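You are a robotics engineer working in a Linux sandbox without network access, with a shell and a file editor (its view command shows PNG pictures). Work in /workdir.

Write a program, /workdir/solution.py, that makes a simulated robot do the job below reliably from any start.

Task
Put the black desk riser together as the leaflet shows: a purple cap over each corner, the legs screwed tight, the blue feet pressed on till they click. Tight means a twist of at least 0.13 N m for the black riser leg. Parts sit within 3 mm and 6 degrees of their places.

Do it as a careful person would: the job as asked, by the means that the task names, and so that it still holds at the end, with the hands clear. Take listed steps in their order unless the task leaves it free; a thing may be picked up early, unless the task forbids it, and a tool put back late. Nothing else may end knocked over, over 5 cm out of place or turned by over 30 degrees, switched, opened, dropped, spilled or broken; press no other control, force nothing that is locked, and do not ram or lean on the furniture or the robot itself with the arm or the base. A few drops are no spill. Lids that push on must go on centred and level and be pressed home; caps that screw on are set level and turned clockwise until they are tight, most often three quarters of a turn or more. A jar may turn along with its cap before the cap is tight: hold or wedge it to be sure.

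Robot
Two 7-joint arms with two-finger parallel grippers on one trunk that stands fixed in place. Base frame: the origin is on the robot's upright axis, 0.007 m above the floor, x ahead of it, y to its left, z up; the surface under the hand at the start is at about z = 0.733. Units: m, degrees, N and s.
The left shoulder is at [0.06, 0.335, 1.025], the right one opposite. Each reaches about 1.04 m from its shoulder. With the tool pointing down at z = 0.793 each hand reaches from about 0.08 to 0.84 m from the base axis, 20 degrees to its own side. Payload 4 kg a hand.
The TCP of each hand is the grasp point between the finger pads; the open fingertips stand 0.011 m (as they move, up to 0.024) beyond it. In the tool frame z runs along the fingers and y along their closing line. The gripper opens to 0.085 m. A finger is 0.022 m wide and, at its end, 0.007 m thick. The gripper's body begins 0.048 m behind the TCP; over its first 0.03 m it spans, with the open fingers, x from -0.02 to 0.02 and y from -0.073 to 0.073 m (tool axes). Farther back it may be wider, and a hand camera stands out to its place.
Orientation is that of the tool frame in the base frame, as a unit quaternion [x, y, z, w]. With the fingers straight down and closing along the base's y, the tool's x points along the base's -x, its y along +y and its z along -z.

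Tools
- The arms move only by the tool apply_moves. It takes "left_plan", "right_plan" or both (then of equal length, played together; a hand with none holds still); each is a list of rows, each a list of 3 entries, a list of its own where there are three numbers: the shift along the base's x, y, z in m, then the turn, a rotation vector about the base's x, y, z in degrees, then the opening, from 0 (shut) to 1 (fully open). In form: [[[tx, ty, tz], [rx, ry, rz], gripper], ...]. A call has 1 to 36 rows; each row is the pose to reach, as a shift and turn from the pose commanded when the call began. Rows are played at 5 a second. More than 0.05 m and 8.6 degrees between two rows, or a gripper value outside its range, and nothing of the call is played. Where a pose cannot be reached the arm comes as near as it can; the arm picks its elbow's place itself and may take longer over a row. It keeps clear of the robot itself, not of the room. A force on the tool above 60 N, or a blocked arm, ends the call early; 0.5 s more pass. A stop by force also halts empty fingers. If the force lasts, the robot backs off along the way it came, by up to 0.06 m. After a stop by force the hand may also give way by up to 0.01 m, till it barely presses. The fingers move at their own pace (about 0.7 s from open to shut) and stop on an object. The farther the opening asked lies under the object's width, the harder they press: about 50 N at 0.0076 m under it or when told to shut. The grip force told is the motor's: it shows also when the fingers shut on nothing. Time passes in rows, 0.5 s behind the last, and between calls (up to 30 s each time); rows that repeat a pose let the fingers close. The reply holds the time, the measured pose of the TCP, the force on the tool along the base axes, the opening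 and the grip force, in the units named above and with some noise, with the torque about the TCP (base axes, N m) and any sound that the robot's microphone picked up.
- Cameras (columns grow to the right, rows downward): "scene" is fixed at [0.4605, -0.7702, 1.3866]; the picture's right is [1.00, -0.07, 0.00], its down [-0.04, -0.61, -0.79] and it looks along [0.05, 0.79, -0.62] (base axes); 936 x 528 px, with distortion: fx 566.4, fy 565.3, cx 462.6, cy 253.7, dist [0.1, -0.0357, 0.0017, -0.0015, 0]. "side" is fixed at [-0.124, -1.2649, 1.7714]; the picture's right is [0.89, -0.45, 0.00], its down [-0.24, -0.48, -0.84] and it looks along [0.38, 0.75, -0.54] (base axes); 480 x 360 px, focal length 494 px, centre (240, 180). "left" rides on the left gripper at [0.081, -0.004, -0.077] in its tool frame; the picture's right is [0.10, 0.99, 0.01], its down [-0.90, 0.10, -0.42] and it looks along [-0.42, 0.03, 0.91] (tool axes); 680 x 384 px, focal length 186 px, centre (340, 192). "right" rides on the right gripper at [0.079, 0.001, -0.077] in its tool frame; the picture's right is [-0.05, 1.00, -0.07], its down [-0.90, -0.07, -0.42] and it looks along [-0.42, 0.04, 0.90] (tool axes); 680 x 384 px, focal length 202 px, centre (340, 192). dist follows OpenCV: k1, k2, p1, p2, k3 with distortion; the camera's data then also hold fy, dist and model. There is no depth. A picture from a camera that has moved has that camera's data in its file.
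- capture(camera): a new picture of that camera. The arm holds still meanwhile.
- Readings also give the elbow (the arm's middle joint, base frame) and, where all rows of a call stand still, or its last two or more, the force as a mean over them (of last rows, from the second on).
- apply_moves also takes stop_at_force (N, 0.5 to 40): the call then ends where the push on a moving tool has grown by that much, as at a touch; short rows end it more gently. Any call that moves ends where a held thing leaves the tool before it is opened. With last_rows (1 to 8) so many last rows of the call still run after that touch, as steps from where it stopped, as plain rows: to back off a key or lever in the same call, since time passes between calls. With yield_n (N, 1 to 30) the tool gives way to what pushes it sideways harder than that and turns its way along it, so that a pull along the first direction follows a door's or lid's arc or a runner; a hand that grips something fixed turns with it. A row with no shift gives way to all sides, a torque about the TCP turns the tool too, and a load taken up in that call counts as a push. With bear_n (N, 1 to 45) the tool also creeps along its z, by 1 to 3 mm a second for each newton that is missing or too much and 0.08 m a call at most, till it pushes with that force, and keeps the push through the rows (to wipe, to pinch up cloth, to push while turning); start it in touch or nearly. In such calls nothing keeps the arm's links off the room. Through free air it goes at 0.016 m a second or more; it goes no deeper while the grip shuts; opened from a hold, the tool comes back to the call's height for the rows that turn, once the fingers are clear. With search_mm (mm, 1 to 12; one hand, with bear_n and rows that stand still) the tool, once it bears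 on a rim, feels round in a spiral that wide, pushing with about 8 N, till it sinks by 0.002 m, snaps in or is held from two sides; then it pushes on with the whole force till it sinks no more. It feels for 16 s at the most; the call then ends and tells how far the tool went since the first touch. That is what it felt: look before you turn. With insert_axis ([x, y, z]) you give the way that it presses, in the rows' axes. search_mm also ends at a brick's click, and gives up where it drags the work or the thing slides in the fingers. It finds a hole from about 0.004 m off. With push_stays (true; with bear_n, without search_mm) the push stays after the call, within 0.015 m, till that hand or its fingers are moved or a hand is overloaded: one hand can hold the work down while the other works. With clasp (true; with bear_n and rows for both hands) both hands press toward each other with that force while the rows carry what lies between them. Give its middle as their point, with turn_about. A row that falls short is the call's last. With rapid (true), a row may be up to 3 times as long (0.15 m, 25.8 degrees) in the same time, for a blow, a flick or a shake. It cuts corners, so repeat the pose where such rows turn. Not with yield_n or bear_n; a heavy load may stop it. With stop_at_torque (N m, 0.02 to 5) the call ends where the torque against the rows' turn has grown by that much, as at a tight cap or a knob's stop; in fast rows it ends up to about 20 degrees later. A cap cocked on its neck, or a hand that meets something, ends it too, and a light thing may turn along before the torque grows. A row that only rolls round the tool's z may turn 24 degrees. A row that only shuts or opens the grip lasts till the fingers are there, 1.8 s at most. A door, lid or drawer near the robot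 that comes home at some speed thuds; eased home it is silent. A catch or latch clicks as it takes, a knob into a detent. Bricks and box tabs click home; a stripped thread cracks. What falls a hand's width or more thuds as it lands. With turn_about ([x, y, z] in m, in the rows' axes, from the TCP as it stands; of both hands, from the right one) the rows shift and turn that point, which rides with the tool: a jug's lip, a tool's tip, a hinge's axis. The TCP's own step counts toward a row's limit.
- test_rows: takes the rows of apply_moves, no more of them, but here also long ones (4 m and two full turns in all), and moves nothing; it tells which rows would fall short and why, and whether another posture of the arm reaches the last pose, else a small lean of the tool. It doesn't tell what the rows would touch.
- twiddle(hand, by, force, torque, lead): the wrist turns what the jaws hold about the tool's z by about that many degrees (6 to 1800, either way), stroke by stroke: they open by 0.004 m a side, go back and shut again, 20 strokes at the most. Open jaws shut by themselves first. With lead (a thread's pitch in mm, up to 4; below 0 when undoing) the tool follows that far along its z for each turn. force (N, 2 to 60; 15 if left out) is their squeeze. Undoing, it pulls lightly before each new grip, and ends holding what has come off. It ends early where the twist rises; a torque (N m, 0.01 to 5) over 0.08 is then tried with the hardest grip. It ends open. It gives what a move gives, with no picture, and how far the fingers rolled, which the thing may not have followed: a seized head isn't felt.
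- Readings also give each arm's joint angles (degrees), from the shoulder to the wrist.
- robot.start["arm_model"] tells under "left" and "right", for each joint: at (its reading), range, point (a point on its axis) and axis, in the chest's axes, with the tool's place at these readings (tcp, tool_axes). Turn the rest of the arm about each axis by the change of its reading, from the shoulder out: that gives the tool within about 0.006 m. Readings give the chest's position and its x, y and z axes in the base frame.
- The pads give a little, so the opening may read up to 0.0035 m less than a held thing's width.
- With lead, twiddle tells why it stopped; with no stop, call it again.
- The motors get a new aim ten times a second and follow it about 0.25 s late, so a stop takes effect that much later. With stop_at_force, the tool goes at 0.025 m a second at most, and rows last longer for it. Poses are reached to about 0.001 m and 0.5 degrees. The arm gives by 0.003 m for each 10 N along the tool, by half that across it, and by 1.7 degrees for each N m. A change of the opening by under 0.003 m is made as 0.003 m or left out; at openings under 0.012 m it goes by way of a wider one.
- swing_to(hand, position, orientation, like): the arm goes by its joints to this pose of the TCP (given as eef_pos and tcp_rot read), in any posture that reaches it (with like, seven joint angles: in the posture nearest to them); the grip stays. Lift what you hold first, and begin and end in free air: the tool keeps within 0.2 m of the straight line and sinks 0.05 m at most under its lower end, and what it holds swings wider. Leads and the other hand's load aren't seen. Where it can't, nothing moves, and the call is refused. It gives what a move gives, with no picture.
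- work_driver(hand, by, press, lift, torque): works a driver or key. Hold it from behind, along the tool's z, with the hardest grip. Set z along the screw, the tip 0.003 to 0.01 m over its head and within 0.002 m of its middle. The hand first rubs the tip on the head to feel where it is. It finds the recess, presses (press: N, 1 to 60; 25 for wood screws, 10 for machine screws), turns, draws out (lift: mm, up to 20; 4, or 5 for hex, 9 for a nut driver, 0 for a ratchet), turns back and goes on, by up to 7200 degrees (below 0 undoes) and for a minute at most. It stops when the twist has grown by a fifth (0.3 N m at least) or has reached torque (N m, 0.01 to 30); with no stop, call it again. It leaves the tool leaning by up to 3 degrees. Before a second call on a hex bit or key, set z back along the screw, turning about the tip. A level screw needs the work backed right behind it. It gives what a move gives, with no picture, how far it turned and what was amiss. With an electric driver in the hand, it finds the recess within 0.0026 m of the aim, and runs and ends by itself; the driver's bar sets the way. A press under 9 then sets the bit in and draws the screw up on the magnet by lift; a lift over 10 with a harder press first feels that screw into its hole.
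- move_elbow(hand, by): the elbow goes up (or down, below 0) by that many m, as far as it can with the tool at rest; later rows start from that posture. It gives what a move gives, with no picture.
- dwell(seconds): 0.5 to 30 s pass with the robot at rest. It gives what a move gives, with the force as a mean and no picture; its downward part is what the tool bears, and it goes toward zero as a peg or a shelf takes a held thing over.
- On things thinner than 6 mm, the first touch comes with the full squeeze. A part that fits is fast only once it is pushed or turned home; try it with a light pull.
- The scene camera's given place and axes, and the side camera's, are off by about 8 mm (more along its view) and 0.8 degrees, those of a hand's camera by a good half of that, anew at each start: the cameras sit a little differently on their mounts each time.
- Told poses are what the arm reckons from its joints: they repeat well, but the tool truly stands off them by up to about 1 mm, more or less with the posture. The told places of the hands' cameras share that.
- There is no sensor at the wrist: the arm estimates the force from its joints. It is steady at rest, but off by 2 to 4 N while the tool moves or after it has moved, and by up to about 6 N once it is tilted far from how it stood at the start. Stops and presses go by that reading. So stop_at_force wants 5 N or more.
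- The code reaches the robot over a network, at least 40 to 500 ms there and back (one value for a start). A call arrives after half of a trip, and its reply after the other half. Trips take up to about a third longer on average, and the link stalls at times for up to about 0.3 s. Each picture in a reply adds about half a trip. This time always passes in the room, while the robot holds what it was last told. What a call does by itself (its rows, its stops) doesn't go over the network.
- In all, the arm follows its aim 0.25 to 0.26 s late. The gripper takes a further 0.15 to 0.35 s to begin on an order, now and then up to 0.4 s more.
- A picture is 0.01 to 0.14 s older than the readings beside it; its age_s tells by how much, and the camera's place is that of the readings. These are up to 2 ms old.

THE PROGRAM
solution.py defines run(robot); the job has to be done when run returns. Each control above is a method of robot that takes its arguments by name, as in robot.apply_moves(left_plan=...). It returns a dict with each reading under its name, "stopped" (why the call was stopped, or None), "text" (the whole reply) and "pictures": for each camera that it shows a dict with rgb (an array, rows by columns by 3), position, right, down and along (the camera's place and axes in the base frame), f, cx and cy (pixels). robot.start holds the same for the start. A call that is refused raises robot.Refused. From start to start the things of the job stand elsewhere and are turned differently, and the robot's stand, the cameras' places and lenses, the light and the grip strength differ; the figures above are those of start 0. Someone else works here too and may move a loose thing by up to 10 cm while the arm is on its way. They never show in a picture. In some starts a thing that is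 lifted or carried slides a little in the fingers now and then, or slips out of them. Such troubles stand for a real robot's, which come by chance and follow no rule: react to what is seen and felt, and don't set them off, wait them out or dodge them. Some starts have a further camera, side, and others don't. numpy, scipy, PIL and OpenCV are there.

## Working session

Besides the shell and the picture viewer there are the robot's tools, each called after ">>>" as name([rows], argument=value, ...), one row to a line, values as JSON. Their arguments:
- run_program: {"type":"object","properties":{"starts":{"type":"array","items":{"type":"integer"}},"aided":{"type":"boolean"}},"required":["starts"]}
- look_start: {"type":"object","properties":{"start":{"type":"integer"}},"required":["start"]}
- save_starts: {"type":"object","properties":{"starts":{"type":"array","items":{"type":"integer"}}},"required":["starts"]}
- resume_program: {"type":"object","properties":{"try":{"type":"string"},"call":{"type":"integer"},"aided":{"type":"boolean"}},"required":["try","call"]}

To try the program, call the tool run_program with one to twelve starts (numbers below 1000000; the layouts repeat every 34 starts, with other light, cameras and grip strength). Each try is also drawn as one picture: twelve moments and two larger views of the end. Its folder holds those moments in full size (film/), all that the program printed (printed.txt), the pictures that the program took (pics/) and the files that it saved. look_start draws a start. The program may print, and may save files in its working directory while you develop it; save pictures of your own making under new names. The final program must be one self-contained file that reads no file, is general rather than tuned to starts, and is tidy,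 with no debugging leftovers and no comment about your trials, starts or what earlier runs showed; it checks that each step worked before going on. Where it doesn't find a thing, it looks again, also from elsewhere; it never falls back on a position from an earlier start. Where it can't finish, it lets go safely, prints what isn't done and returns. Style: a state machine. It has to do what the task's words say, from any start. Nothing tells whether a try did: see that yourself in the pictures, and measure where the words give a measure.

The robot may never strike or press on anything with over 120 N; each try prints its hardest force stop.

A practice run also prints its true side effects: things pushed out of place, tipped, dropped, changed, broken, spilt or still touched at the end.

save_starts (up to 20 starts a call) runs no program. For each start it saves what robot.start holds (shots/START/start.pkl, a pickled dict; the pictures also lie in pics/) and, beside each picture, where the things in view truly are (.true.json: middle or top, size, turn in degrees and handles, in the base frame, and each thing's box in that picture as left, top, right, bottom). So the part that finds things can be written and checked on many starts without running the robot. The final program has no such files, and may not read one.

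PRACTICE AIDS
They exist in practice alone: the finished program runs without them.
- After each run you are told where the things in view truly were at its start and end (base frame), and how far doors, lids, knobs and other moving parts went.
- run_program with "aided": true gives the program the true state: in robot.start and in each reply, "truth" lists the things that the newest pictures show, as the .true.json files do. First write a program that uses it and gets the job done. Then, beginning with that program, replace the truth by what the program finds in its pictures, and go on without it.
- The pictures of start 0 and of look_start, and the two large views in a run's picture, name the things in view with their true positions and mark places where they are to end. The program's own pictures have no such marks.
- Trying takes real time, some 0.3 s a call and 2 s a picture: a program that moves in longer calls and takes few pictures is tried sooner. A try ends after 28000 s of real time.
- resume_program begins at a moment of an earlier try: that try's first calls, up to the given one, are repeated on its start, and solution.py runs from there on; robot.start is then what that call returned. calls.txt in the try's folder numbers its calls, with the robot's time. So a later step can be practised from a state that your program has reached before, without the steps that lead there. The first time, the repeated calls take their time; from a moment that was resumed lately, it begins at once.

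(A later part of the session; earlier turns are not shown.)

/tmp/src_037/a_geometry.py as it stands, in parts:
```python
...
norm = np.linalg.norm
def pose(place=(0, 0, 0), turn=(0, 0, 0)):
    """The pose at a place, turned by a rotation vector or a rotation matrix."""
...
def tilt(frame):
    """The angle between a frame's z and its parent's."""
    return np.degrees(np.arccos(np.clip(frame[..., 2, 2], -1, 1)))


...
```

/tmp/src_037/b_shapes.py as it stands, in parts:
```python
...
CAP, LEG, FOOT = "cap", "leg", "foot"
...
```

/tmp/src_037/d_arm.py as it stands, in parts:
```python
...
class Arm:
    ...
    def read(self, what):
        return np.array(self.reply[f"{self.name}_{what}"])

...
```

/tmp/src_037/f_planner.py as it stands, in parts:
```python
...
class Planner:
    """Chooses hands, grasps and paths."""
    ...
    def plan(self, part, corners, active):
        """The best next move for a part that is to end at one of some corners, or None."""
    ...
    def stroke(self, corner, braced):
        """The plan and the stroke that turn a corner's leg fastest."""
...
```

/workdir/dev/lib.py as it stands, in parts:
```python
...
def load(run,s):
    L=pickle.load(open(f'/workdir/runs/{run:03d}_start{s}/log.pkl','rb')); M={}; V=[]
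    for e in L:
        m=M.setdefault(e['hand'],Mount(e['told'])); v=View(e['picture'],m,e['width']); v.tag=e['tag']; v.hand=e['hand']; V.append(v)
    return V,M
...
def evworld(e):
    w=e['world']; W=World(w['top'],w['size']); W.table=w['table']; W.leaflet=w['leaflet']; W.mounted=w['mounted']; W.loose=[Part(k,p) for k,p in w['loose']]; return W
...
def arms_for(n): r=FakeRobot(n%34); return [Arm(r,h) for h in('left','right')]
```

>>> run_program(starts=[7140,7143,7145,7149,7150,7151,7152,7154,7157,7166,7169,7171])

```text
start 7140: the program ran to its end; ended at 1427 s after 825 calls; force stops 0; side effects: none; picture: runs/038_start7140/film.png
truly, at the start (base frame, m): black riser top middle [0.522, -0.028, 0.745], turned -90.0 degrees; purple corner cap middle [0.578, 0.415, 0.748], turned 101.0 degrees; purple corner cap middle [0.744, 0.261, 0.748], turned 105.0 degrees; purple corner cap middle [0.486, 0.424, 0.748], turned -65.0 degrees; purple corner cap middle [0.516, 0.253, 0.757], turned 82.0 degrees; black riser leg middle [0.583, -0.295, 0.804], turned -61.0 degrees; blue foot middle [0.591, 0.325, 0.755], turned -149.0 degrees; black riser leg middle [0.573, -0.416, 0.804], turned 123.0 degrees; blue foot middle [0.384, 0.012, 0.746], turned 126.0 degrees; black riser leg middle [0.502, -0.297, 0.804], turned 28.0 degrees; blue foot middle [0.651, -0.295, 0.755], turned -114.0 degrees; black riser leg middle [0.49, -0.367, 0.804], turned -6.0 degrees; blue foot middle [0.645, -0.369, 0.755], turned 55.0 degrees; corner cap board middle [0.54, 0.273, 0.748], turned -93.0 degrees; leg board middle [0.51, -0.336, 0.743], turned -97.0 degrees
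truly, at the end (base frame, m): black riser top middle [0.523, -0.022, 0.745], turned -91.0 degrees; purple corner cap middle [0.439, -0.157, 0.749], turned 179.0 degrees; purple corner cap middle [0.604, -0.159, 0.749], turned -91.0 degrees; purple corner cap middle [0.441, 0.115, 0.749], turned 90.0 degrees; purple corner cap middle [0.606, 0.113, 0.749], turned -1.0 degrees; black riser leg middle [0.444, -0.153, 0.811], turned 126.0 degrees; blue foot middle [0.447, 0.11, 0.865], turned 120.0 degrees; black riser leg middle [0.602, 0.108, 0.811], turned -63.0 degrees; blue foot middle [0.602, 0.108, 0.865], turned 126.0 degrees; black riser leg middle [0.447, 0.11, 0.811], turned -157.0 degrees; blue foot middle [0.599, -0.154, 0.865], turned -24.0 degrees; black riser leg middle [0.599, -0.154, 0.811], turned 95.0 degrees; blue foot middle [0.444, -0.153, 0.865], turned 55.0 degrees; leg board middle [0.51, -0.336, 0.743], turned -97.0 degrees
A cap is not where it was.
pick_up: the cap is not between the fingers
The cap slipped out of the fingers.
carry: the left arm was stopped in row 8 (left hand): the held thing left the tool; the commanded pose is now the measured one
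The cap slipped out of the fingers.
The riser is assembled.

start 7143: the program ran to its end; ended at 1430 s after 793 calls; force stops 0; side effects: none; picture: runs/038_start7143/film.png
truly, at the start (base frame, m): black riser top middle [0.52, -0.062, 0.759], turned -102.0 degrees; purple corner cap middle [0.407, 0.361, 0.766], turned 28.0 degrees; purple corner cap middle [0.722, 0.35, 0.766], turned 56.0 degrees; purple corner cap middle [0.394, 0.233, 0.761], turned 177.0 degrees; purple corner cap middle [0.618, 0.233, 0.77], turned -54.0 degrees; black riser leg middle [0.505, -0.298, 0.814], turned -91.0 degrees; blue foot middle [0.791, 0.208, 0.759], turned 146.0 degrees; black riser leg middle [0.524, -0.381, 0.814], turned 95.0 degrees; blue foot middle [0.391, 0.106, 0.759], turned -8.0 degrees; black riser leg middle [0.424, -0.323, 0.814], turned -125.0 degrees; blue foot middle [0.551, -0.359, 0.768], turned -41.0 degrees; black riser leg middle [0.446, -0.386, 0.814], turned 0.0 degrees; blue foot middle [0.555, -0.459, 0.768], turned 109.0 degrees; leg board middle [0.455, -0.356, 0.757], turned -90.0 degrees; corner cap board middle [0.547, 0.294, 0.762], turned -98.0 degrees; riser leaflet middle [0.772, -0.125, 0.88], turned -99.0 degrees
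truly, at the end (base frame, m): black riser top middle [0.519, -0.059, 0.759], turned -102.0 degrees; purple corner cap middle [0.621, 0.049, 0.762], turned -11.0 degrees; purple corner cap middle [0.567, -0.201, 0.762], turned -102.0 degrees; purple corner cap middle [0.416, -0.168, 0.762], turned 168.0 degrees; purple corner cap middle [0.471, 0.081, 0.762], turned 78.0 degrees; black riser leg middle [0.422, -0.164, 0.82], turned 66.0 degrees; blue foot middle [0.616, 0.045, 0.871], turned 148.0 degrees; black riser leg middle [0.616, 0.045, 0.82], turned -139.0 degrees; blue foot middle [0.564, -0.195, 0.871], turned 69.0 degrees; black riser leg middle [0.564, -0.195, 0.82], turned -101.0 degrees; blue foot middle [0.474, 0.076, 0.871], turned 37.0 degrees; black riser leg middle [0.474, 0.076, 0.82], turned 140.0 degrees; blue foot middle [0.422, -0.164, 0.871], turned 96.0 degrees; leg board middle [0.455, -0.356, 0.757], turned -90.0 degrees
A foot is not where it was.
pick_up: the foot is not between the fingers
The foot slipped out of the fingers.
The riser is assembled.

start 7145: the program ran to its end; ended at 1496 s after 834 calls; force stops 0; side effects: none; picture: runs/038_start7145/film.png
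truly, at the start (base frame, m): black riser top middle [0.565, -0.172, 0.749], turned -113.0 degrees; purple corner cap middle [0.513, 0.142, 0.755], turned 51.0 degrees; purple corner cap middle [0.421, -0.013, 0.751], turned -52.0 degrees; purple corner cap middle [0.766, 0.053, 0.755], turned 174.0 degrees; purple corner cap middle [0.777, 0.259, 0.751], turned -161.0 degrees; black riser leg middle [0.586, -0.433, 0.803], turned 97.0 degrees; blue foot middle [0.626, 0.219, 0.758], turned 91.0 degrees; black riser leg middle [0.505, -0.552, 0.803], turned -42.0 degrees; blue foot middle [0.813, 0.113, 0.749], turned 152.0 degrees; black riser leg middle [0.499, -0.387, 0.803], turned -146.0 degrees; blue foot middle [0.613, -0.555, 0.749], turned 127.0 degrees; black riser leg middle [0.428, -0.509, 0.803], turned 50.0 degrees; blue foot middle [0.379, -0.282, 0.749], turned -119.0 degrees; leg board middle [0.479, -0.46, 0.746], turned -120.0 degrees; corner cap board middle [0.637, 0.151, 0.751], turned -96.0 degrees
truly, at the end (base frame, m): black riser top middle [0.542, -0.129, 0.749], turned -132.0 degrees; purple corner cap middle [0.569, 0.015, 0.752], turned 48.0 degrees; purple corner cap middle [0.683, -0.086, 0.752], turned -42.0 degrees; purple corner cap middle [0.401, -0.172, 0.752], turned 137.0 degrees; purple corner cap middle [0.515, -0.274, 0.752], turned -133.0 degrees; black riser leg middle [0.409, -0.171, 0.809], turned 99.0 degrees; blue foot middle [0.409, -0.171, 0.859], turned 50.0 degrees; black riser leg middle [0.57, 0.009, 0.809], turned -59.0 degrees; blue foot middle [0.57, 0.009, 0.859], turned -162.0 degrees; black riser leg middle [0.676, -0.086, 0.809], turned -177.0 degrees; blue foot middle [0.515, -0.266, 0.859],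 turned 175.0 degrees; black riser leg middle [0.515, -0.266, 0.809], turned 136.0 degrees; blue foot middle [0.676, -0.086, 0.859], turned 146.0 degrees; leg board middle [0.479, -0.46, 0.746], turned -120.0 degrees
pick_up: the foot is not between the fingers
The foot slipped out of the fingers.
The riser is assembled.

start 7149: the program ran to its end; ended at 1384 s after 705 calls; force stops 0; side effects: none; picture: runs/038_start7149/film.png
truly, at the start (base frame, m): black riser top middle [0.583, -0.034, 0.749], turned -117.0 degrees; purple corner cap middle [0.546, 0.309, 0.762], turned -75.0 degrees; purple corner cap middle [0.431, 0.066, 0.751], turned -27.0 degrees; purple corner cap middle [0.655, 0.374, 0.755], turned -103.0 degrees; purple corner cap middle [0.633, 0.201, 0.762], turned -135.0 degrees; black riser leg middle [0.564, -0.313, 0.802], turned -65.0 degrees; blue foot middle [0.755, 0.279, 0.758], turned -80.0 degrees; black riser leg middle [0.541, -0.389, 0.802], turned -32.0 degrees; blue foot middle [0.807, 0.141, 0.749], turned 51.0 degrees; black riser leg middle [0.503, -0.267, 0.802], turned -6.0 degrees; blue foot middle [0.336, -0.343, 0.749], turned 86.0 degrees; black riser leg middle [0.457, -0.372, 0.802], turned -71.0 degrees; blue foot middle [0.653, -0.411, 0.749], turned 155.0 degrees; corner cap board middle [0.622, 0.257, 0.752], turned -95.0 degrees; leg board middle [0.496, -0.33, 0.747], turned -96.0 degrees; riser leaflet middle [0.828, -0.122, 0.871], turned -104.0 degrees
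truly, at the end (base frame, m): black riser top middle [0.581, -0.033, 0.749], turned -117.0 degrees; purple corner cap middle [0.569, 0.11, 0.752], turned 64.0 degrees; purple corner cap middle [0.701, 0.043, 0.752], turned -27.0 degrees; purple corner cap middle [0.592, -0.174, 0.752], turned -117.0 degrees; purple corner cap middle [0.459, -0.109, 0.752], turned 153.0 degrees; black riser leg middle [0.695, 0.041, 0.807], turned -44.0 degrees; blue foot middle [0.695, 0.041, 0.856], turned -47.0 degrees; black riser leg middle [0.571, 0.103, 0.807], turned 13.0 degrees; blue foot middle [0.571, 0.103, 0.856], turned 55.0 degrees; black riser leg middle [0.59, -0.168, 0.807], turned -78.0 degrees; blue foot middle [0.59, -0.168, 0.856], turned 149.0 degrees; black riser leg middle [0.466, -0.106, 0.807], turned -84.0 degrees; blue foot middle [0.466, -0.106, 0.856], turned 128.0 degrees; leg board middle [0.496, -0.33, 0.747], turned -96.0 degrees
The riser is assembled.

start 7150: the program ran to its end; ended at 1457 s after 838 calls; force stops 0; side effects: none; picture: runs/038_start7150/film.png
truly, at the start (base frame, m): black riser top middle [0.554, 0.056, 0.752], turned -77.0 degrees; purple corner cap middle [0.373, 0.483, 0.759], turned 166.0 degrees; purple corner cap middle [0.348, 0.151, 0.755], turned 97.0 degrees; purple corner cap middle [0.479, 0.49, 0.76], turned -2.0 degrees; purple corner cap middle [0.577, 0.31, 0.764], turned 49.0 degrees; black riser leg middle [0.625, -0.165, 0.811], turned 179.0 degrees; blue foot middle [0.672, 0.184, 0.753], turned -17.0 degrees; black riser leg middle [0.657, -0.281, 0.811], turned 130.0 degrees; blue foot middle [0.555, 0.524, 0.753], turned 85.0 degrees; black riser leg middle [0.538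, -0.191, 0.811], turned 30.0 degrees; blue foot middle [0.627, -0.208, 0.763], turned -35.0 degrees; black riser leg middle [0.586, -0.303, 0.811], turned 112.0 degrees; blue foot middle [0.679, -0.209, 0.763], turned 93.0 degrees; corner cap board middle [0.495, 0.371, 0.755], turned -90.0 degrees; riser leaflet middle [0.827, 0.119, 0.873], turned -81.0 degrees
truly, at the end (base frame, m): black riser top middle [0.556, 0.052, 0.752], turned -79.0 degrees; purple corner cap middle [0.501, -0.097, 0.756], turned -169.0 degrees; purple corner cap middle [0.448, 0.17, 0.756], turned 101.0 degrees; purple corner cap middle [0.663, -0.065, 0.756], turned -78.0 degrees; purple corner cap middle [0.61, 0.201, 0.756], turned 12.0 degrees; black riser leg middle [0.505, -0.091, 0.818], turned -24.0 degrees; blue foot middle [0.455, 0.165, 0.872], turned -49.0 degrees; black riser leg middle [0.606, 0.195, 0.818], turned -87.0 degrees; blue foot middle [0.606, 0.195, 0.872], turned 146.0 degrees; black riser leg middle [0.656, -0.061, 0.818], turned 99.0 degrees; blue foot middle [0.656, -0.061, 0.872], turned 66.0 degrees; black riser leg middle [0.455, 0.165, 0.818], turned -29.0 degrees; blue foot middle [0.505, -0.091, 0.872], turned 105.0 degrees; corner cap board middle [0.495, 0.371, 0.755], turned -90.0 degrees
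carry: the left arm was stopped in row 4 (left hand): the held thing left the tool; the commanded pose is now the measured one
The cap slipped out of the fingers.
carry: the left arm was stopped in row 7 (left hand): the held thing left the tool; the commanded pose is now the measured one
The cap slipped out of the fingers.
The riser is assembled.

start 7151: the program ran to its end; ended at 1584 s after 863 calls; force stops 0; side effects: none; picture: runs/038_start7151/film.png
truly, at the start (base frame, m): black riser top middle [0.587, -0.089, 0.747], turned -97.0 degrees; purple corner cap middle [0.536, 0.343, 0.754], turned 157.0 degrees; purple corner cap middle [0.512, 0.198, 0.759], turned 9.0 degrees; purple corner cap middle [0.804, 0.166, 0.75], turned -9.0 degrees; purple corner cap middle [0.41, -0.106, 0.75], turned -179.0 degrees; black riser leg middle [0.61, -0.345, 0.806], turned 3.0 degrees; blue foot middle [0.432, 0.145, 0.748], turned -56.0 degrees; black riser leg middle [0.617, -0.467, 0.806], turned 134.0 degrees; blue foot middle [0.738, -0.16, 0.748], turned -120.0 degrees; black riser leg middle [0.524, -0.332, 0.806], turned -23.0 degrees; blue foot middle [0.66, -0.481, 0.757], turned 12.0 degrees; black riser leg middle [0.512, -0.435, 0.806], turned 58.0 degrees; blue foot middle [0.652, -0.432, 0.757], turned 134.0 degrees; leg board middle [0.543, -0.387, 0.745], turned -98.0 degrees; corner cap board middle [0.614, 0.199, 0.749], turned -97.0 degrees
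truly, at the end (base frame, m): black riser top middle [0.588, -0.084, 0.747], turned -99.0 degrees; purple corner cap middle [0.648, -0.23, 0.751], turned -99.0 degrees; purple corner cap middle [0.688, 0.037, 0.751], turned -9.0 degrees; purple corner cap middle [0.527, 0.061, 0.751], turned 81.0 degrees; purple corner cap middle [0.486, -0.205, 0.751], turned 170.0 degrees; black riser leg middle [0.492, -0.201, 0.812], turned -113.0 degrees; blue foot middle [0.532, 0.056, 0.866], turned -154.0 degrees; black riser leg middle [0.683, 0.033, 0.812], turned 18.0 degrees; blue foot middle [0.492, -0.201, 0.866], turned -129.0 degrees; black riser leg middle [0.532, 0.056, 0.812], turned -171.0 degrees; blue foot middle [0.683, 0.033, 0.866], turned 33.0 degrees; black riser leg middle [0.644, -0.224, 0.812], turned -160.0 degrees; blue foot middle [0.644, -0.224, 0.866], turned 154.0 degrees
A cap is not where it was.
carry: the right arm was stopped in row 7 (right hand): the held thing left the tool; the commanded pose is now the measured one
The cap slipped out of the fingers.
carry: the right arm was stopped in row 6 (right hand): the held thing left the tool; the commanded pose is now the measured one
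The leg slipped out of the fingers.
The riser is assembled.

start 7152: the program ran to its end; ended at 1579 s after 890 calls; force stops 0; side effects: none; picture: runs/038_start7152/film.png
truly, at the start (base frame, m): black riser top middle [0.699, 0.154, 0.741], turned -78.0 degrees; purple corner cap middle [0.472, 0.504, 0.747], turned -73.0 degrees; purple corner cap middle [0.449, 0.378, 0.753], turned -13.0 degrees; purple corner cap middle [0.567, 0.483, 0.754], turned 92.0 degrees; purple corner cap middle [0.659, 0.345, 0.753], turned -165.0 degrees; black riser leg middle [0.805, -0.137, 0.794], turned 155.0 degrees; blue foot middle [0.734, 0.529, 0.742], turned 35.0 degrees; black riser leg middle [0.849, -0.225, 0.794], turned 2.0 degrees; blue foot middle [0.779, 0.421, 0.742], turned 57.0 degrees; black riser leg middle [0.747, -0.117, 0.794], turned 61.0 degrees; blue foot middle [0.583, -0.293, 0.742], turned 143.0 degrees; black riser leg middle [0.757, -0.207, 0.794], turned -107.0 degrees; blue foot middle [0.698, -0.277, 0.75], turned 179.0 degrees; corner cap board middle [0.572, 0.402, 0.745], turned -79.0 degrees; leg board middle [0.759, -0.175, 0.739], turned -78.0 degrees
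truly, at the end (base frame, m): black riser top middle [0.693, 0.154, 0.741], turned -79.0 degrees; purple corner cap middle [0.644, 0.019, 0.744], turned -169.0 degrees; purple corner cap middle [0.597, 0.26, 0.744], turned 100.0 degrees; purple corner cap middle [0.743, 0.288, 0.744], turned 12.0 degrees; purple corner cap middle [0.79, 0.047, 0.744], turned -79.0 degrees; black riser leg middle [0.784, 0.051, 0.8], turned 11.0 degrees; blue foot middle [0.739, 0.283, 0.849], turned 46.0 degrees; black riser leg middle [0.602, 0.256, 0.8], turned -142.0 degrees; blue foot middle [0.784, 0.051, 0.849], turned 77.0 degrees; black riser leg middle [0.647, 0.024, 0.8], turned -82.0 degrees; blue foot middle [0.602, 0.256, 0.849], turned 106.0 degrees; black riser leg middle [0.739, 0.283, 0.8], turned 79.0 degrees; blue foot middle [0.647, 0.024, 0.849], turned -169.0 degrees
A leg is not where it was.
The riser is assembled.

start 7154: the program ran to its end; ended at 1252 s after 716 calls; force stops 0; side effects: none; picture: runs/038_start7154/film.png
truly, at the start (base frame, m): black riser top middle [0.567, -0.069, 0.756], turned -91.0 degrees; purple corner cap middle [0.437, 0.219, 0.767], turned -175.0 degrees; purple corner cap middle [0.374, 0.031, 0.758], turned 84.0 degrees; purple corner cap middle [0.473, 0.397, 0.758], turned 157.0 degrees; purple corner cap middle [0.715, 0.249, 0.758], turned -113.0 degrees; black riser leg middle [0.612, -0.301, 0.808], turned 77.0 degrees; blue foot middle [0.616, 0.313, 0.765], turned 33.0 degrees; black riser leg middle [0.624, -0.385, 0.808], turned -154.0 degrees; blue foot middle [0.563, 0.171, 0.765], turned 156.0 degrees; black riser leg middle [0.525, -0.311, 0.808], turned -16.0 degrees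; blue foot middle [0.371, -0.428, 0.756], turned 105.0 degrees; black riser leg middle [0.537, -0.384, 0.808], turned -118.0 degrees; blue foot middle [0.71, -0.261, 0.756], turned -115.0 degrees; corner cap board middle [0.515, 0.219, 0.76], turned -95.0 degrees; leg board middle [0.533, -0.347, 0.754], turned -84.0 degrees
truly, at the end (base frame, m): black riser top middle [0.567, -0.072, 0.756], turned -92.0 degrees; purple corner cap middle [0.644, 0.045, 0.759], turned -2.0 degrees; purple corner cap middle [0.489, -0.191, 0.759], turned 176.0 degrees; purple corner cap middle [0.498, 0.051, 0.759], turned 89.0 degrees; purple corner cap middle [0.636, -0.196, 0.759], turned -92.0 degrees; black riser leg middle [0.494, -0.186, 0.814], turned 100.0 degrees; blue foot middle [0.503, 0.046, 0.862], turned -58.0 degrees; black riser leg middle [0.64, 0.041, 0.814], turned -145.0 degrees; blue foot middle [0.64, 0.041, 0.862], turned 154.0 degrees; black riser leg middle [0.632, -0.191, 0.814], turned -66.0 degrees; blue foot middle [0.632, -0.191, 0.862], turned -168.0 degrees; black riser leg middle [0.503, 0.046, 0.814], turned -95.0 degrees; blue foot middle [0.494, -0.186, 0.862], turned -176.0 degrees
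The riser is assembled.

start 7157: the program ran to its end; ended at 1461 s after 851 calls; force stops 0; side effects: none; picture: runs/038_start7157/film.png
truly, at the start (base frame, m): black riser top middle [0.545, -0.1, 0.748], turned -85.0 degrees; purple corner cap middle [0.683, 0.241, 0.76], turned 94.0 degrees; purple corner cap middle [0.537, 0.135, 0.76], turned 71.0 degrees; purple corner cap middle [0.524, 0.292, 0.755], turned -109.0 degrees; purple corner cap middle [0.711, 0.097, 0.755], turned 36.0 degrees; black riser leg middle [0.662, -0.399, 0.804], turned -88.0 degrees; blue foot middle [0.748, 0.269, 0.749], turned 13.0 degrees; black riser leg middle [0.665, -0.484, 0.804], turned -83.0 degrees; blue foot middle [0.426, 0.267, 0.758], turned 5.0 degrees; black riser leg middle [0.576, -0.374, 0.804], turned 3.0 degrees; blue foot middle [0.398, -0.118, 0.749], turned 146.0 degrees; black riser leg middle [0.572, -0.457, 0.804], turned -31.0 degrees; blue foot middle [0.516, -0.39, 0.758], turned -31.0 degrees; corner cap board middle [0.57, 0.18, 0.752], turned -91.0 degrees; leg board middle [0.595, -0.426, 0.746], turned -95.0 degrees
truly, at the end (base frame, m): black riser top middle [0.538, -0.101, 0.748], turned -84.0 degrees; purple corner cap middle [0.628, -0.221, 0.752], turned -84.0 degrees; purple corner cap middle [0.474, -0.236, 0.752], turned -174.0 degrees; purple corner cap middle [0.449, 0.019, 0.752], turned 95.0 degrees; purple corner cap middle [0.602, 0.035, 0.752], turned 5.0 degrees; black riser leg middle [0.478, -0.231, 0.81], turned 2.0 degrees; blue foot middle [0.478, -0.231, 0.861], turned -57.0 degrees; black riser leg middle [0.598, 0.029, 0.81], turned -45.0 degrees; blue foot middle [0.598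, 0.029, 0.861], turned 101.0 degrees; black riser leg middle [0.622, -0.217, 0.81], turned 4.0 degrees; blue foot middle [0.453, 0.014, 0.861], turned 61.0 degrees; black riser leg middle [0.453, 0.014, 0.81], turned 107.0 degrees; blue foot middle [0.622, -0.217, 0.861], turned 65.0 degrees
carry: the left arm was stopped in row 5 (left hand): the held thing left the tool; the commanded pose is now the measured one
The cap slipped out of the fingers.
carry: the left arm was stopped in row 5 (left hand): the held thing left the tool; the commanded pose is now the measured one
The cap slipped out of the fingers.
The riser is assembled.

start 7166: the program ran to its end; ended at 1372 s after 774 calls; force stops 0; side effects: none; picture: runs/038_start7166/film.png
truly, at the start (base frame, m): black riser top middle [0.696, 0.07, 0.748], turned -91.0 degrees; purple corner cap middle [0.801, 0.469, 0.755], turned 16.0 degrees; purple corner cap middle [0.574, 0.449, 0.76], turned 112.0 degrees; purple corner cap middle [0.526, 0.376, 0.756], turned 176.0 degrees; purple corner cap middle [0.532, 0.209, 0.751], turned -16.0 degrees; black riser leg middle [0.78, -0.207, 0.805], turned 112.0 degrees; blue foot middle [0.552, 0.52, 0.749], turned -50.0 degrees; black riser leg middle [0.799, -0.3, 0.805], turned -56.0 degrees; blue foot middle [0.785, 0.363, 0.757], turned 84.0 degrees; black riser leg middle [0.716, -0.183, 0.805], turned 127.0 degrees; blue foot middle [0.774, -0.275, 0.758], turned -14.0 degrees; black riser leg middle [0.677, -0.293, 0.805], turned -3.0 degrees; blue foot middle [0.548, -0.337, 0.749], turned 161.0 degrees; corner cap board middle [0.698, 0.368, 0.75], turned -88.0 degrees; leg board middle [0.713, -0.239, 0.746],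 turned -87.0 degrees
truly, at the end (base frame, m): black riser top middle [0.7, 0.072, 0.748], turned -91.0 degrees; purple corner cap middle [0.778, -0.06, 0.752], turned -90.0 degrees; purple corner cap middle [0.619, -0.058, 0.752], turned 179.0 degrees; purple corner cap middle [0.78, 0.202, 0.752], turned 0.0 degrees; purple corner cap middle [0.621, 0.204, 0.752], turned 89.0 degrees; black riser leg middle [0.627, 0.198, 0.811], turned 137.0 degrees; blue foot middle [0.627, 0.198, 0.863], turned -139.0 degrees; black riser leg middle [0.775, 0.197, 0.811], turned -17.0 degrees; blue foot middle [0.775, 0.197, 0.863], turned 83.0 degrees; black riser leg middle [0.624, -0.053, 0.811], turned 54.0 degrees; blue foot middle [0.773, -0.055, 0.863], turned 1.0 degrees; black riser leg middle [0.773, -0.055, 0.811], turned -9.0 degrees; blue foot middle [0.624, -0.053, 0.863], turned 161.0 degrees
The riser is assembled.

start 7169: the program ran to its end; ended at 1762 s after 869 calls; force stops 0; side effects: none; picture: runs/038_start7169/film.png
truly, at the start (base frame, m): black riser top middle [0.683, -0.039, 0.757], turned -82.0 degrees; purple corner cap middle [0.513, 0.317, 0.759], turned 123.0 degrees; purple corner cap middle [0.752, 0.39, 0.764], turned 161.0 degrees; purple corner cap middle [0.718, 0.293, 0.768], turned -2.0 degrees; purple corner cap middle [0.504, 0.189, 0.759], turned 176.0 degrees; black riser leg middle [0.736, -0.291, 0.814], turned 110.0 degrees; blue foot middle [0.631, 0.145, 0.766], turned 92.0 degrees; black riser leg middle [0.752, -0.401, 0.814], turned -49.0 degrees; blue foot middle [0.864, -0.05, 0.757], turned -71.0 degrees; black riser leg middle [0.639, -0.297, 0.814], turned -107.0 degrees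; blue foot middle [0.697, -0.303, 0.767], turned -54.0 degrees; black riser leg middle [0.658, -0.368, 0.814], turned -95.0 degrees; blue foot middle [0.526, -0.255, 0.767], turned -17.0 degrees; leg board middle [0.673, -0.341, 0.754], turned -82.0 degrees; corner cap board middle [0.668, 0.248, 0.759], turned -80.0 degrees
truly, at the end (base frame, m): black riser top middle [0.68, -0.037, 0.757], turned -81.0 degrees; purple corner cap middle [0.579, 0.081, 0.76], turned 100.0 degrees; purple corner cap middle [0.78, -0.155, 0.76], turned -81.0 degrees; purple corner cap middle [0.621, -0.181, 0.76], turned -172.0 degrees; purple corner cap middle [0.738, 0.107, 0.76], turned 9.0 degrees; black riser leg middle [0.774, -0.151, 0.82], turned -135.0 degrees; blue foot middle [0.734, 0.101, 0.873], turned 161.0 degrees; black riser leg middle [0.734, 0.101, 0.82], turned 122.0 degrees; blue foot middle [0.774, -0.151, 0.873], turned -92.0 degrees; black riser leg middle [0.625, -0.175, 0.82], turned 35.0 degrees; blue foot middle [0.586, 0.078, 0.873], turned 44.0 degrees; black riser leg middle [0.586, 0.078, 0.82], turned 31.0 degrees; blue foot middle [0.625, -0.175, 0.873], turned -8.0 degrees
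pick_up: the fingers miss the foot
A foot is not where it was.
The riser is assembled.

start 7171: the program ran to its end; ended at 1400 s after 749 calls; force stops 0; side effects: none; picture: runs/038_start7171/film.png
truly, at the start (base frame, m): black riser top middle [0.547, 0.128, 0.743], turned -78.0 degrees; purple corner cap middle [0.298, 0.499, 0.745], turned -103.0 degrees; purple corner cap middle [0.339, 0.415, 0.755], turned -134.0 degrees; purple corner cap middle [0.552, 0.448, 0.754], turned 145.0 degrees; purple corner cap middle [0.624, 0.374, 0.75], turned 1.0 degrees; black riser leg middle [0.681, -0.143, 0.798], turned 57.0 degrees; blue foot middle [0.635, 0.551, 0.744], turned 27.0 degrees; black riser leg middle [0.721, -0.224, 0.798], turned 36.0 degrees; blue foot middle [0.688, 0.214, 0.744], turned 150.0 degrees; black riser leg middle [0.593, -0.155, 0.798], turned 130.0 degrees; blue foot middle [0.743, -0.252, 0.753], turned -3.0 degrees; black riser leg middle [0.634, -0.278, 0.798], turned -137.0 degrees; blue foot middle [0.455, -0.092, 0.744], turned -82.0 degrees; corner cap board middle [0.47, 0.403, 0.746], turned -78.0 degrees; leg board middle [0.615, -0.22, 0.741], turned -69.0 degrees
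truly, at the end (base frame, m): black riser top middle [0.545, 0.129, 0.743], turned -79.0 degrees; purple corner cap middle [0.596, 0.267, 0.747], turned 12.0 degrees; purple corner cap middle [0.495, -0.009, 0.747], turned -169.0 degrees; purple corner cap middle [0.446, 0.237, 0.747], turned 101.0 degrees; purple corner cap middle [0.644, 0.021, 0.747], turned -79.0 degrees; black riser leg middle [0.452, 0.233, 0.804], turned -115.0 degrees; blue foot middle [0.452, 0.233, 0.854], turned -168.0 degrees; black riser leg middle [0.591, 0.261, 0.804], turned -121.0 degrees; blue foot middle [0.591, 0.261, 0.854], turned 155.0 degrees; black riser leg middle [0.639, 0.025, 0.804], turned -100.0 degrees; blue foot middle [0.499, -0.003, 0.854], turned -7.0 degrees; black riser leg middle [0.499, -0.003, 0.804], turned 68.0 degrees; blue foot middle [0.639, 0.025, 0.854], turned -153.0 degrees; corner cap board middle [0.47, 0.403, 0.746], turned -78.0 degrees
The riser is assembled.
```

View /workdir/runs/038_start7145/film.png

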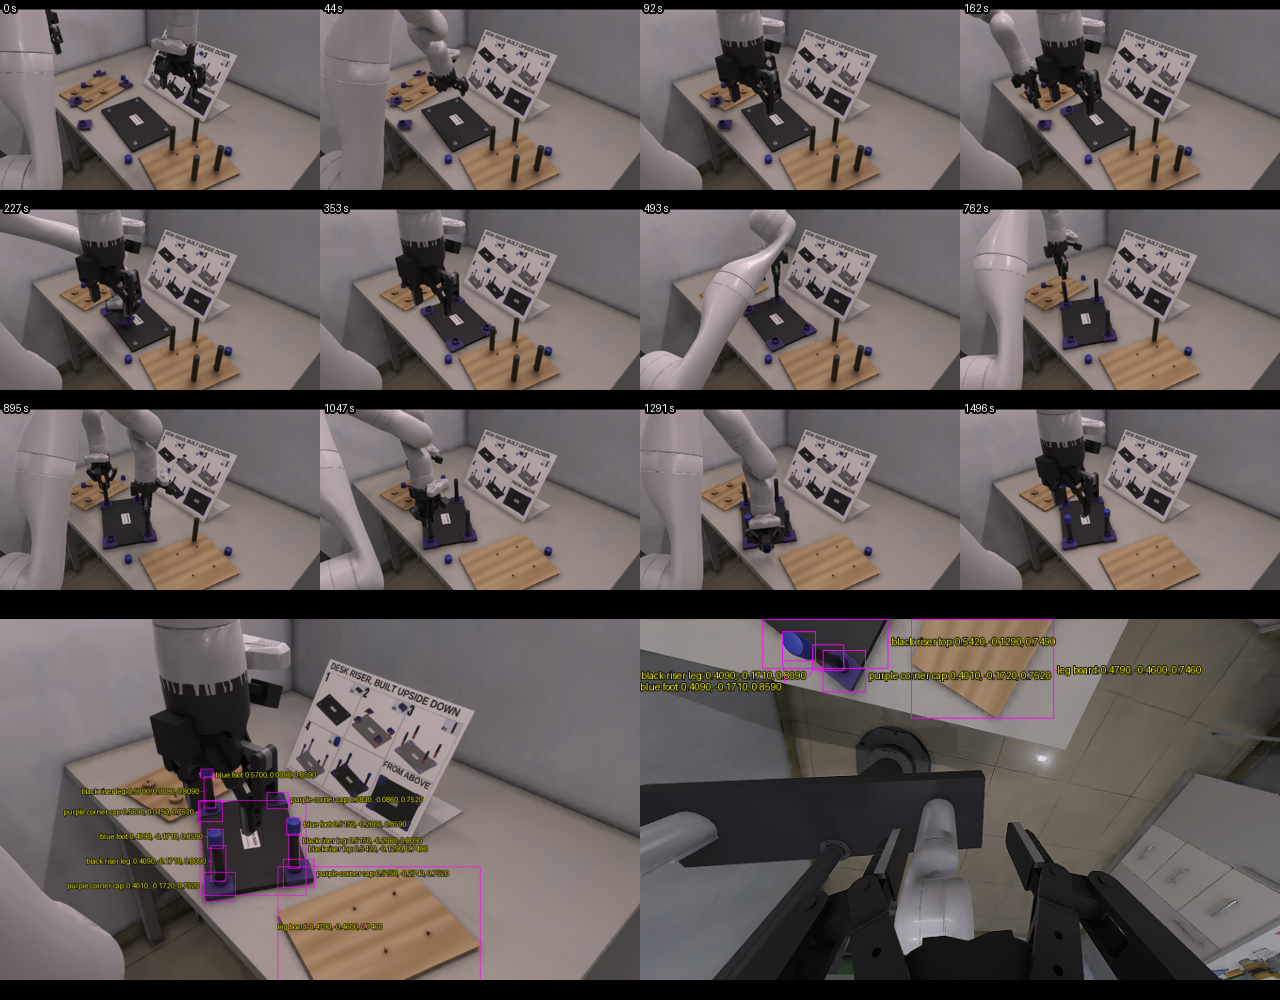

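```bash
cd /workdir && cp solution.py /tmp/solution_038.py; python3 - <<'E'
L=[l.split() for l in open('runs/038_start7145/calls.txt')]
run=0
for i,l in enumerate(L):
    if l[3]=='apply_moves': run+=1
    else:
        if run>18: print('apply run', run, 'calls', i-run+1,'to', i, 't', L[i-run][1], l[1], 'then', l[3])
        run=0
print([ (l[0],l[1]) for l in L if l[3]=='capture' and 280<float(l[1])<1300])
E
grep -n "def brace" -B22 -A26 src/f_planner.py
```

```text
apply run 59 calls 229 to 287 t 396.9 522.7 then move_elbow
apply run 69 calls 319 to 387 t 571.1 712.8 then move_elbow
apply run 67 calls 421 to 487 t 769.1 909.0 then move_elbow
apply run 69 calls 530 to 598 t 978.9 1118.7 then move_elbow
[('166', '287.4'), ('169', '294.2'), ('171', '296.5'), ('178', '316.1'), ('187', '331.4'), ('196', '343.9'), ('198', '346.2'), ('205', '360.1'), ('207', '362.4'), ('209', '365.8'), ('218', '379.8'), ('228', '393.7'), ('292', '529.0'), ('295', '533.5'), ('297', '536.0'), ('299', '539.5'), ('308', '554.0'), ('318', '568.3'), ('395', '726.8'), ('397', '729.5'), ('399', '731.8'), ('401', '735.3'), ('410', '751.8'), ('420', '766.0'), ('499', '926.9'), ('507', '941.6'), ('509', '944.1'), ('511', '947.4'), ('520', '962.6'), ('529', '976.0'), ('607', '1133.2'), ('609', '1136.2'), ('611', '1138.5'), ('613', '1143.0'), ('625', '1160.4'), ('627', '1164.3'), ('630', '1168.2'), ('632', '1171.1'), ('634', '1173.8'), ('643', '1192.2'), ('645', '1195.1'), ('647', '1198.0'), ('649', '1200.7'), ('652', '1207.6'), ('654', '1209.9'), ('656', '1213.5'), ('665', '1228.0'), ('679', '1247.2'), ('685', '1260.1'), ('687', '1262.6'), ('690', '1267.9'), ('693', '1272.6'), ('698', '1282.6'), ('708', '1297.5')]
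274-    def rest(self, part, arm, held):
275-        """The plan that stands a part which is already in the hand on the top."""
276-        frames = np.array([frame @ spin(yaw) for frame in self.resting_places(part)
277-                           for yaw in YAWS if tilt(frame) < 45]).reshape(-1, 4, 4)
278-        costs = self.costs(arm, part.kind, frames @ inv(held))
279-        if np.isinf(costs.min(initial=np.inf)):
280-            return Plan(0, arm, inv(held), inv(self.world.top) @ part.pose, None)
281-        return Plan(0, arm, inv(held), inv(self.world.top) @ frames[costs.argmin()], None)
282-
283-    def hold(self, arm, corner, away_from=None):
284-        """The plan to grip the uppermost part at a corner, leaving room toward another corner."""
285-        kind = self.world.mounted[corner][-1]
286-        seat = self.world.seat(corner, kind)
287-        grasps = np.array([self.grasp(kind, pitch, yaw) for yaw in YAWS
288-                           for pitch in range(-20, 40 if kind == CAP else 70, 10)])
289-        tools, usable = seat @ grasps, True
290-        if away_from is not None:
291-            toward = unit((self.world.seat(away_from, kind) - seat)[:3, 3])
292-            usable = (tools[:, :3, 0] @ toward < 0.3) & (tools[:, :3, 2] @ toward > -0.1)
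293-        costs = self.costs(arm, kind, tools, usable, seat)
294-        return Plan(costs.min(), arm, grasps[costs.argmin()], inv(self.world.top) @ seat, corner)
295-
296:    def brace(self, arm, corner):
297-        """The plan by which an arm steadies its end of the riser for work at a corner, or None."""
298-        work = self.world.seat(corner, CAP)
299-        seats = enumerate(self.world.seat(other, CAP) for other in range(len(STUDS)))
300-        plans = [self.hold(arm, other, corner) for other, seat in seats
301-                 if apart(seat, work) > 0.2 and (seat - work)[1, 3] * arm.side > 0.1]
302-        return min((plan for plan in plans if plan.cost < 8), key=lambda plan: plan.cost,
303-                   default=None)
304-
305-    def stroke(self, corner, braced):
306-        """The plan and the stroke that turn a corner's leg fastest."""
307-        leg, place = self.world.seat(corner, LEG), self.world.seat(corner, LEG, pose())
308-        yaws, options = np.arange(112, -113, -8), []
309-        braces = {arm: self.brace(self.other(arm), corner) if braced else None for arm in self.arms}
310-        for arm, pitch in itertools.product(self.arms, range(0, 60, 10)):
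311-            outward = heading(leg[:3, 3] - arm.shoulder) - heading(leg[:3, 0])
312-            grasps = np.array([rise(0.004) @ self.grasp(LEG, pitch, outward + yaw) for yaw in yaws])
313-            good = ((self.costs(arm, LEG, leg @ grasps, ignored=leg) < 8)
314-                    & (arm.posture(leg @ grasps)[0] < 0.712))
315-            for usable, run in itertools.groupby(range(len(yaws)), key=lambda index: good[index]):
316-                run = list(run)
317-                if usable and len(run) > 3:
318-                    cost = (pitch / 3 + arm.strain(leg @ grasps[run[0]]) - len(run)
319-                            + 20 * (braces[arm] is None))
320-                    run = run if pitch else run[::2]
321-                    options.append((Plan(cost, arm, grasps[run[len(run) // 2]], place, corner),
322-                                    Stroke(grasps[run], yaws[run] - yaws[run[-1]], braces[arm])))
```

```bash
cd /workdir && grep -n "    def " src/f_planner.py | tr -s ' ' | tr '\n' ';' | cut -c1-1500; echo; awk '/    def moves|    def direct|    def plan|    def move/{p=1} /    def shove|    def resting_places|    def rest\(/{p=0} p' src/f_planner.py; cat dev/plantest.py
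```

```text
63: def __init__(self, world, arms):;68: def other(self, arm):;71: def width(self, kind):;74: def grip_width(self, part):;77: def grasp(self, kind, pitch, yaw, standing=True):;96: def end_grasp(self, side, yaw):;103: def side_grasps(self, skirt):;111: def straying(self, tools):;116: def passes_other_hand(self, arm, tools):;123: def costs(self, arm, kind, tools, usable=True, ignored=None, width=None):;138: def grasps(self, part):;146: def options(self, part, grasps, frame, most_roll=0.1):;157: def plan(self, part, corners, active):;164: def link(start, end, any_spin):;171: def plan_for(cost, choice, frame, corner):;197: def turn_over(self, part, skirt):;224: def shove(self, part):;257: def free_spots(self, part):;264: def resting_places(self, part):;274: def rest(self, part, arm, held):;283: def hold(self, arm, corner, away_from=None):;296: def brace(self, arm, corner):;305: def stroke(self, corner, braced):;327: def room(self, arm, tools, load):;339: def crossing(self, arm, start, goal, load=None):;

    def plan(self, part, corners, active):
        """The best next move for a part that is to end at one of some corners, or None."""
        if part.upturned_cap:
            plans = [self.turn_over(part, skirt) for skirt in np.eye(3)[:2]]
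            return min(filter(None, plans), key=lambda plan: plan.cost, default=None)
        kind, world, grasps = part.kind, self.world, self.grasps(part)

        def link(start, end, any_spin):
            """The least cost from one pose to another, with its arm, pitch, yaw and end yaw."""
            total = start[..., :, None] + end[..., None, :]
            if not any_spin:
                total = total + np.where(np.eye(len(YAWS)), 0, np.inf)
            return total.min(), np.unravel_index(total.argmin(), total.shape)

        def plan_for(cost, choice, frame, corner):
            arm, pitch, yaw, end_yaw = choice
            place = inv(world.top) @ frame @ spin(YAWS[end_yaw] - YAWS[yaw])
            return Plan(cost, self.arms[arm], grasps[pitch, yaw], place, corner)

        source = self.options(part, grasps, part.pose, MOST_ROLL) + part.aversion(grasps)
        source[int(self.arms[0] is active)] += 0.3
        source[:, len(PITCHES):] += 3
        seats = {corner: self.options(part, grasps, world.seat(corner, kind)) for corner in corners}
        for seat in seats.values():  # the awkward corners are served while there is a choice
            seat -= 1.2 * min(seat.min(), 5)
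        plans = [plan_for(*link(source, seat, kind != CAP), world.seat(corner, kind), corner)
                 for corner, seat in seats.items()]
        if min(plan.cost for plan in plans) > source.min() + RELAY_COST - 1:
            for frame in self.resting_places(part):
                rest = self.options(part, grasps, frame)
                for turn in range(0, len(YAWS), 2) if kind == CAP else [0]:
                    turned = np.roll(rest, -turn, axis=2)
                    onward = min(link(turned, seat, kind != CAP)[0] for seat in seats.values())
                    cost, choice = link(source, turned, kind != CAP)
                    risk = RELAY_COST * (2 if kind == LEG or lies(frame) else 1)
                    plans.append(plan_for(cost + onward + risk, choice,
                                          frame @ spin(YAWS[turn]), None))
        best = min(plans, key=lambda plan: plan.cost)
        return best if np.isfinite(best.cost) else None

    def turn_over(self, part, skirt):
        """The best next move that rolls an upturned cap over one of its skirts, or None.

        It is taken by its sides and leant on the skirt's edge until it tips upright. Where no hand
        can do that at once, it is first propped up part of the way and turned to suit.
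        """
        world, width, points = self.world, self.grip_width(part), self.world.part_points(CAP)
        frames = [part.pose]
        for angle in (PROPPED, TIPPING):
            turn = pose(turn=angle * np.cross(UP, skirt)) @ pose(-points.mean(0))
            rested = rise(-carry(turn, points)[:, 2].min()) @ turn
            frames += [spot @ spin(yaw) @ rested for spot in self.free_spots(part) for yaw in YAWS]
        frames, fingers = np.array(frames), box_corners(hand_boxes(width + JAW_PLAY, width)[:4])
        ground = carry(part.pose, points)[:, 2].min()
        moves, costs = list(itertools.product(self.arms, self.side_grasps(skirt))), []
        for arm, grasp in moves:
            grounded = carry(part.pose @ grasp, fingers)[:, 2].min() < ground + 0.002
            costs.append(self.costs(arm, CAP, frames @ grasp, ignored=part.pose, width=width))
            costs[-1][0] += np.inf if grounded else part.aversion(grasp)
        here, laid, leant = np.split(np.array(costs), [1, 1 + len(frames) // 2], axis=1)
        onward = np.min(laid + leant.min(1, keepdims=True, initial=np.inf), axis=0)
        total = here + np.hstack([laid + onward + RELAY_COST, leant])
        if np.isinf(total.min(initial=np.inf)):
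            return None
        move, end = np.unravel_index(total.argmin(), total.shape)
        return Plan(total.min(), *moves[move], inv(world.top) @ frames[1 + end], None)

exec(open('/workdir/dev/lib.py').read())
import copy
np.set_printoptions(precision=0)
D=pickle.load(open('/workdir/dev/worlds12.pkl','rb')); mode=sys.argv[1]; N=int(sys.argv[2]); rng=np.random.default_rng(1)
kind={'lie':FOOT,'up':FOOT,'own':FOOT,'stand':FOOT,'leg':LEG,'cap':CAP,'capside':CAP,'capok':CAP}[mode]; res=[]; t0=time.time(); np_=0
if os.environ.get('NOEND'): Planner.end_grasp=lambda *a: pose()
for s in S12:
  out=[]
  for n in range(N):
    W=evworld(copy.deepcopy(D[s])); arms=arms_for(s); P=Planner(W,arms)
    mine=[p for p in W.loose if p.kind==kind]; rng.shuffle(mine); k=rng.integers(0,4); order=rng.permutation(4)
    if mode=='own':
        mine.sort(key=lambda p:lies(p.pose)); k=3
        if not lies(mine[-1].pose): continue
    W.mounted=[list(ORDER[:ORDER.index(kind)])+([kind] if c in order[:k] else []) for c in range(4)]
    W.loose=[p for p in W.loose if ORDER.index(p.kind)>ORDER.index(kind)]+mine[k:]; p=mine[-1]
    while mode!='own':
        a=rng.uniform(); c=p.pose[:3,3]*a+(1-a)*W.seat(order[3],kind)[:3,3]+rng.normal(0,.05,3); c[2]=W.table
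        if os.environ.get('NEAR'): c[:2]=W.seat(order[3],kind)[:2,3]+rng.uniform(.026,.075)*circle(1,36)[rng.integers(36)]
        if (np.abs((inv(W.top)@pose(c))[:2,3])<np.array(TOP_HALF)*W.size).all(): c[2]=W.top[2,3]
        f=pose(c,(0,0,rng.uniform(0,360)))
        if mode=='up': f=f@rise(24*W.size)@FLIP
        elif mode=='stand': pass
        elif mode=='cap': f=f@rise(17*W.size)@FLIP
        elif mode=='capok': f=f@rise(11*W.size)
        elif mode=='capside': f=f@rise(31.6*W.size)@pose(turn=(0,90,0))
        else: f=f@pose((0,0,RADIUS[kind]*W.size),(0,-90,0))@rise(-HEIGHT[kind]/2*W.size)
        pts=carry(f,W.part_points(kind)); ob=W.obstacles(p.pose); ob=ob[ob[:,2]>c[2]+.002]
        if c[0]>.3 and (inv(W.leaflet@pose(turn=(30,0,0)))@pose(c))[1,3]<-.015 and norm(pts[:,None]-ob[None],axis=2).min()>(.002 if os.environ.get('NEAR') else .008): p.pose=f; break
    o=''; ok=False; first=p.pose.copy()
    for step in range(7):
        if p.kind!=CAP and lies(p.pose): p.pose=p.pose@spin(heading(p.pose[2,:2]))
        pl=P.plan(p,list(order[k:]),arms[0]); np_+=1
        if pl is None and len(p.shoves)<3:
            try:
                t1=time.time(); a,st,way=P.shove(p); p.shoves.append(way); p.pose=pose(SHOVE*way)@p.pose; o+='S%s%d(%.0fs)>'%(a.name[0],round(180-tilt(st)),time.time()-t1); continue
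            except Trouble: pass
        if pl is None: o+='NONE'+(str(first[:2,3]*1000)+'%.0f'%heading(first[:3,2]) if step==0 else ''); break
        o+='%s%d/%.0f'%(pl.arm.name[0],round(180-tilt(pl.pick)),pl.cost)
        if pl.corner is not None: ok=True; break
        o+='>'; p.pose=W.top@pl.place
    res.append(ok); out.append(o)
  if out: print(s,'  '.join(o for o in out if 'NONE' in o or 'S' in o or not os.environ.get('Q')))
print(np.mean(res),(time.time()-t0)/np_)
```

```bash
cd /workdir && grep -n "RELAY_COST =" -B3 -A3 src/f_planner.py | cut -c1-130; cat > dev/bracetest.py <<'E'
import os; os.environ['OMP_NUM_THREADS']=os.environ['OPENBLAS_NUM_THREADS']='1'
exec(open('/workdir/dev/lib.py').read())
import multiprocessing
D={}
for f in sorted(glob.glob('/workdir/runs/0[1-3]*/ev.pkl')):
    r,s=f.split('/')[-2].split('_start')
    if not s.isdigit() or int(r)<18: continue
    try: E=pickle.load(open(f,'rb'))
    except Exception: continue
    e=next((e for e in E if e.get('world') and len(e['world']['loose'])==12),None)
    if e: D[int(s)%34]=e
def one(s):
    W=evworld(D[s]); arms=arms_for(s)
    for a in arms: a.reply=dict(a.reply); a.reply[a.name+'_eef_pos']=a.home[:3,3]; a.reply[a.name+'_tcp_rot']=Rotation.from_matrix(a.home[:3,:3]).as_quat()
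    P=Planner(W,arms); W.loose=[p for p in W.loose if p.kind!=CAP]; W.mounted=[[CAP] for _ in range(4)]; arm=arms[0]; o=[]; t=time.time()
    for n in range(8):
        legs=[p for p in W.loose if p.kind==LEG]
        if not legs: break
        p=min(legs,key=lambda p:norm(p.pose[:3,3]-arm.shoulder)); arm=min(arms,key=lambda a:norm(p.pose[:3,3]-a.shoulder)-.15*(a is arm))
        pl=P.plan(p,[c for c in range(4) if LEG not in W.mounted[c]],arm)
        if pl is None: o.append('NONE'); break
        if pl.corner is None: o.append('RELAY'); p.pose=W.top@pl.place; arm=pl.arm; continue
        W.loose.remove(p); W.mounted[pl.corner].append(LEG); sp,st=P.stroke(pl.corner,True); arm=sp.arm
        o.append('c%d %s%d/%.0f %s%d%s'%(pl.corner,pl.arm.name[0],round(180-tilt(pl.pick)),pl.cost,sp.arm.name[0],st.angles[0],'' if st.brace else ' UNBRACED'))
    return '%d %s (%.0fs)'%(s,' | '.join(o),time.time()-t)
with multiprocessing.Pool(2) as Q: O=Q.map(one,sorted(D),1)
print(len(O),'layouts'); [print(o) for o in O if 'UNB' in o or 'NONE' in o or 'RELAY' in o or o.split()[0] in sys.argv[1:]]
E
time python3 dev/bracetest.py
```

```text
5-HOVER = {CAP: 0.035, LEG: 0.055, FOOT: 0.035}
6-MOST_ROLL = 0.27  # the sine of the closing line's greatest slope round a lying part
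7-CLUTTER = 0.029  # the height of the boards with their pegs, which are not measured
8:RELAY_COST = 4.0
9-PROPPED, TIPPING = 143, 45  # at these tilts a cap rests on collar and skirt, or tips upright
10-SHOVE, SHOVE_GAP = 0.04, 0.008  # how far a part is pushed, and from how far off
11-
34 layouts
5 c1 r0/-0 r224 UNBRACED | c0 r0/0 r224 | c2 r0/0 l224 | c3 r0/0 r224 (1s)
19 c0 l10/0 r48 | c3 r10/1 l224 UNBRACED | c1 l20/1 l224 | c2 r20/1 l224 (1s)
33 c0 l0/-0 l224 UNBRACED | c1 l10/0 l224 | c2 l10/0 l224 | c3 r0/0 r224 (1s)
real	0m21.285s
user	0m40.436s
sys	0m0.193s
```

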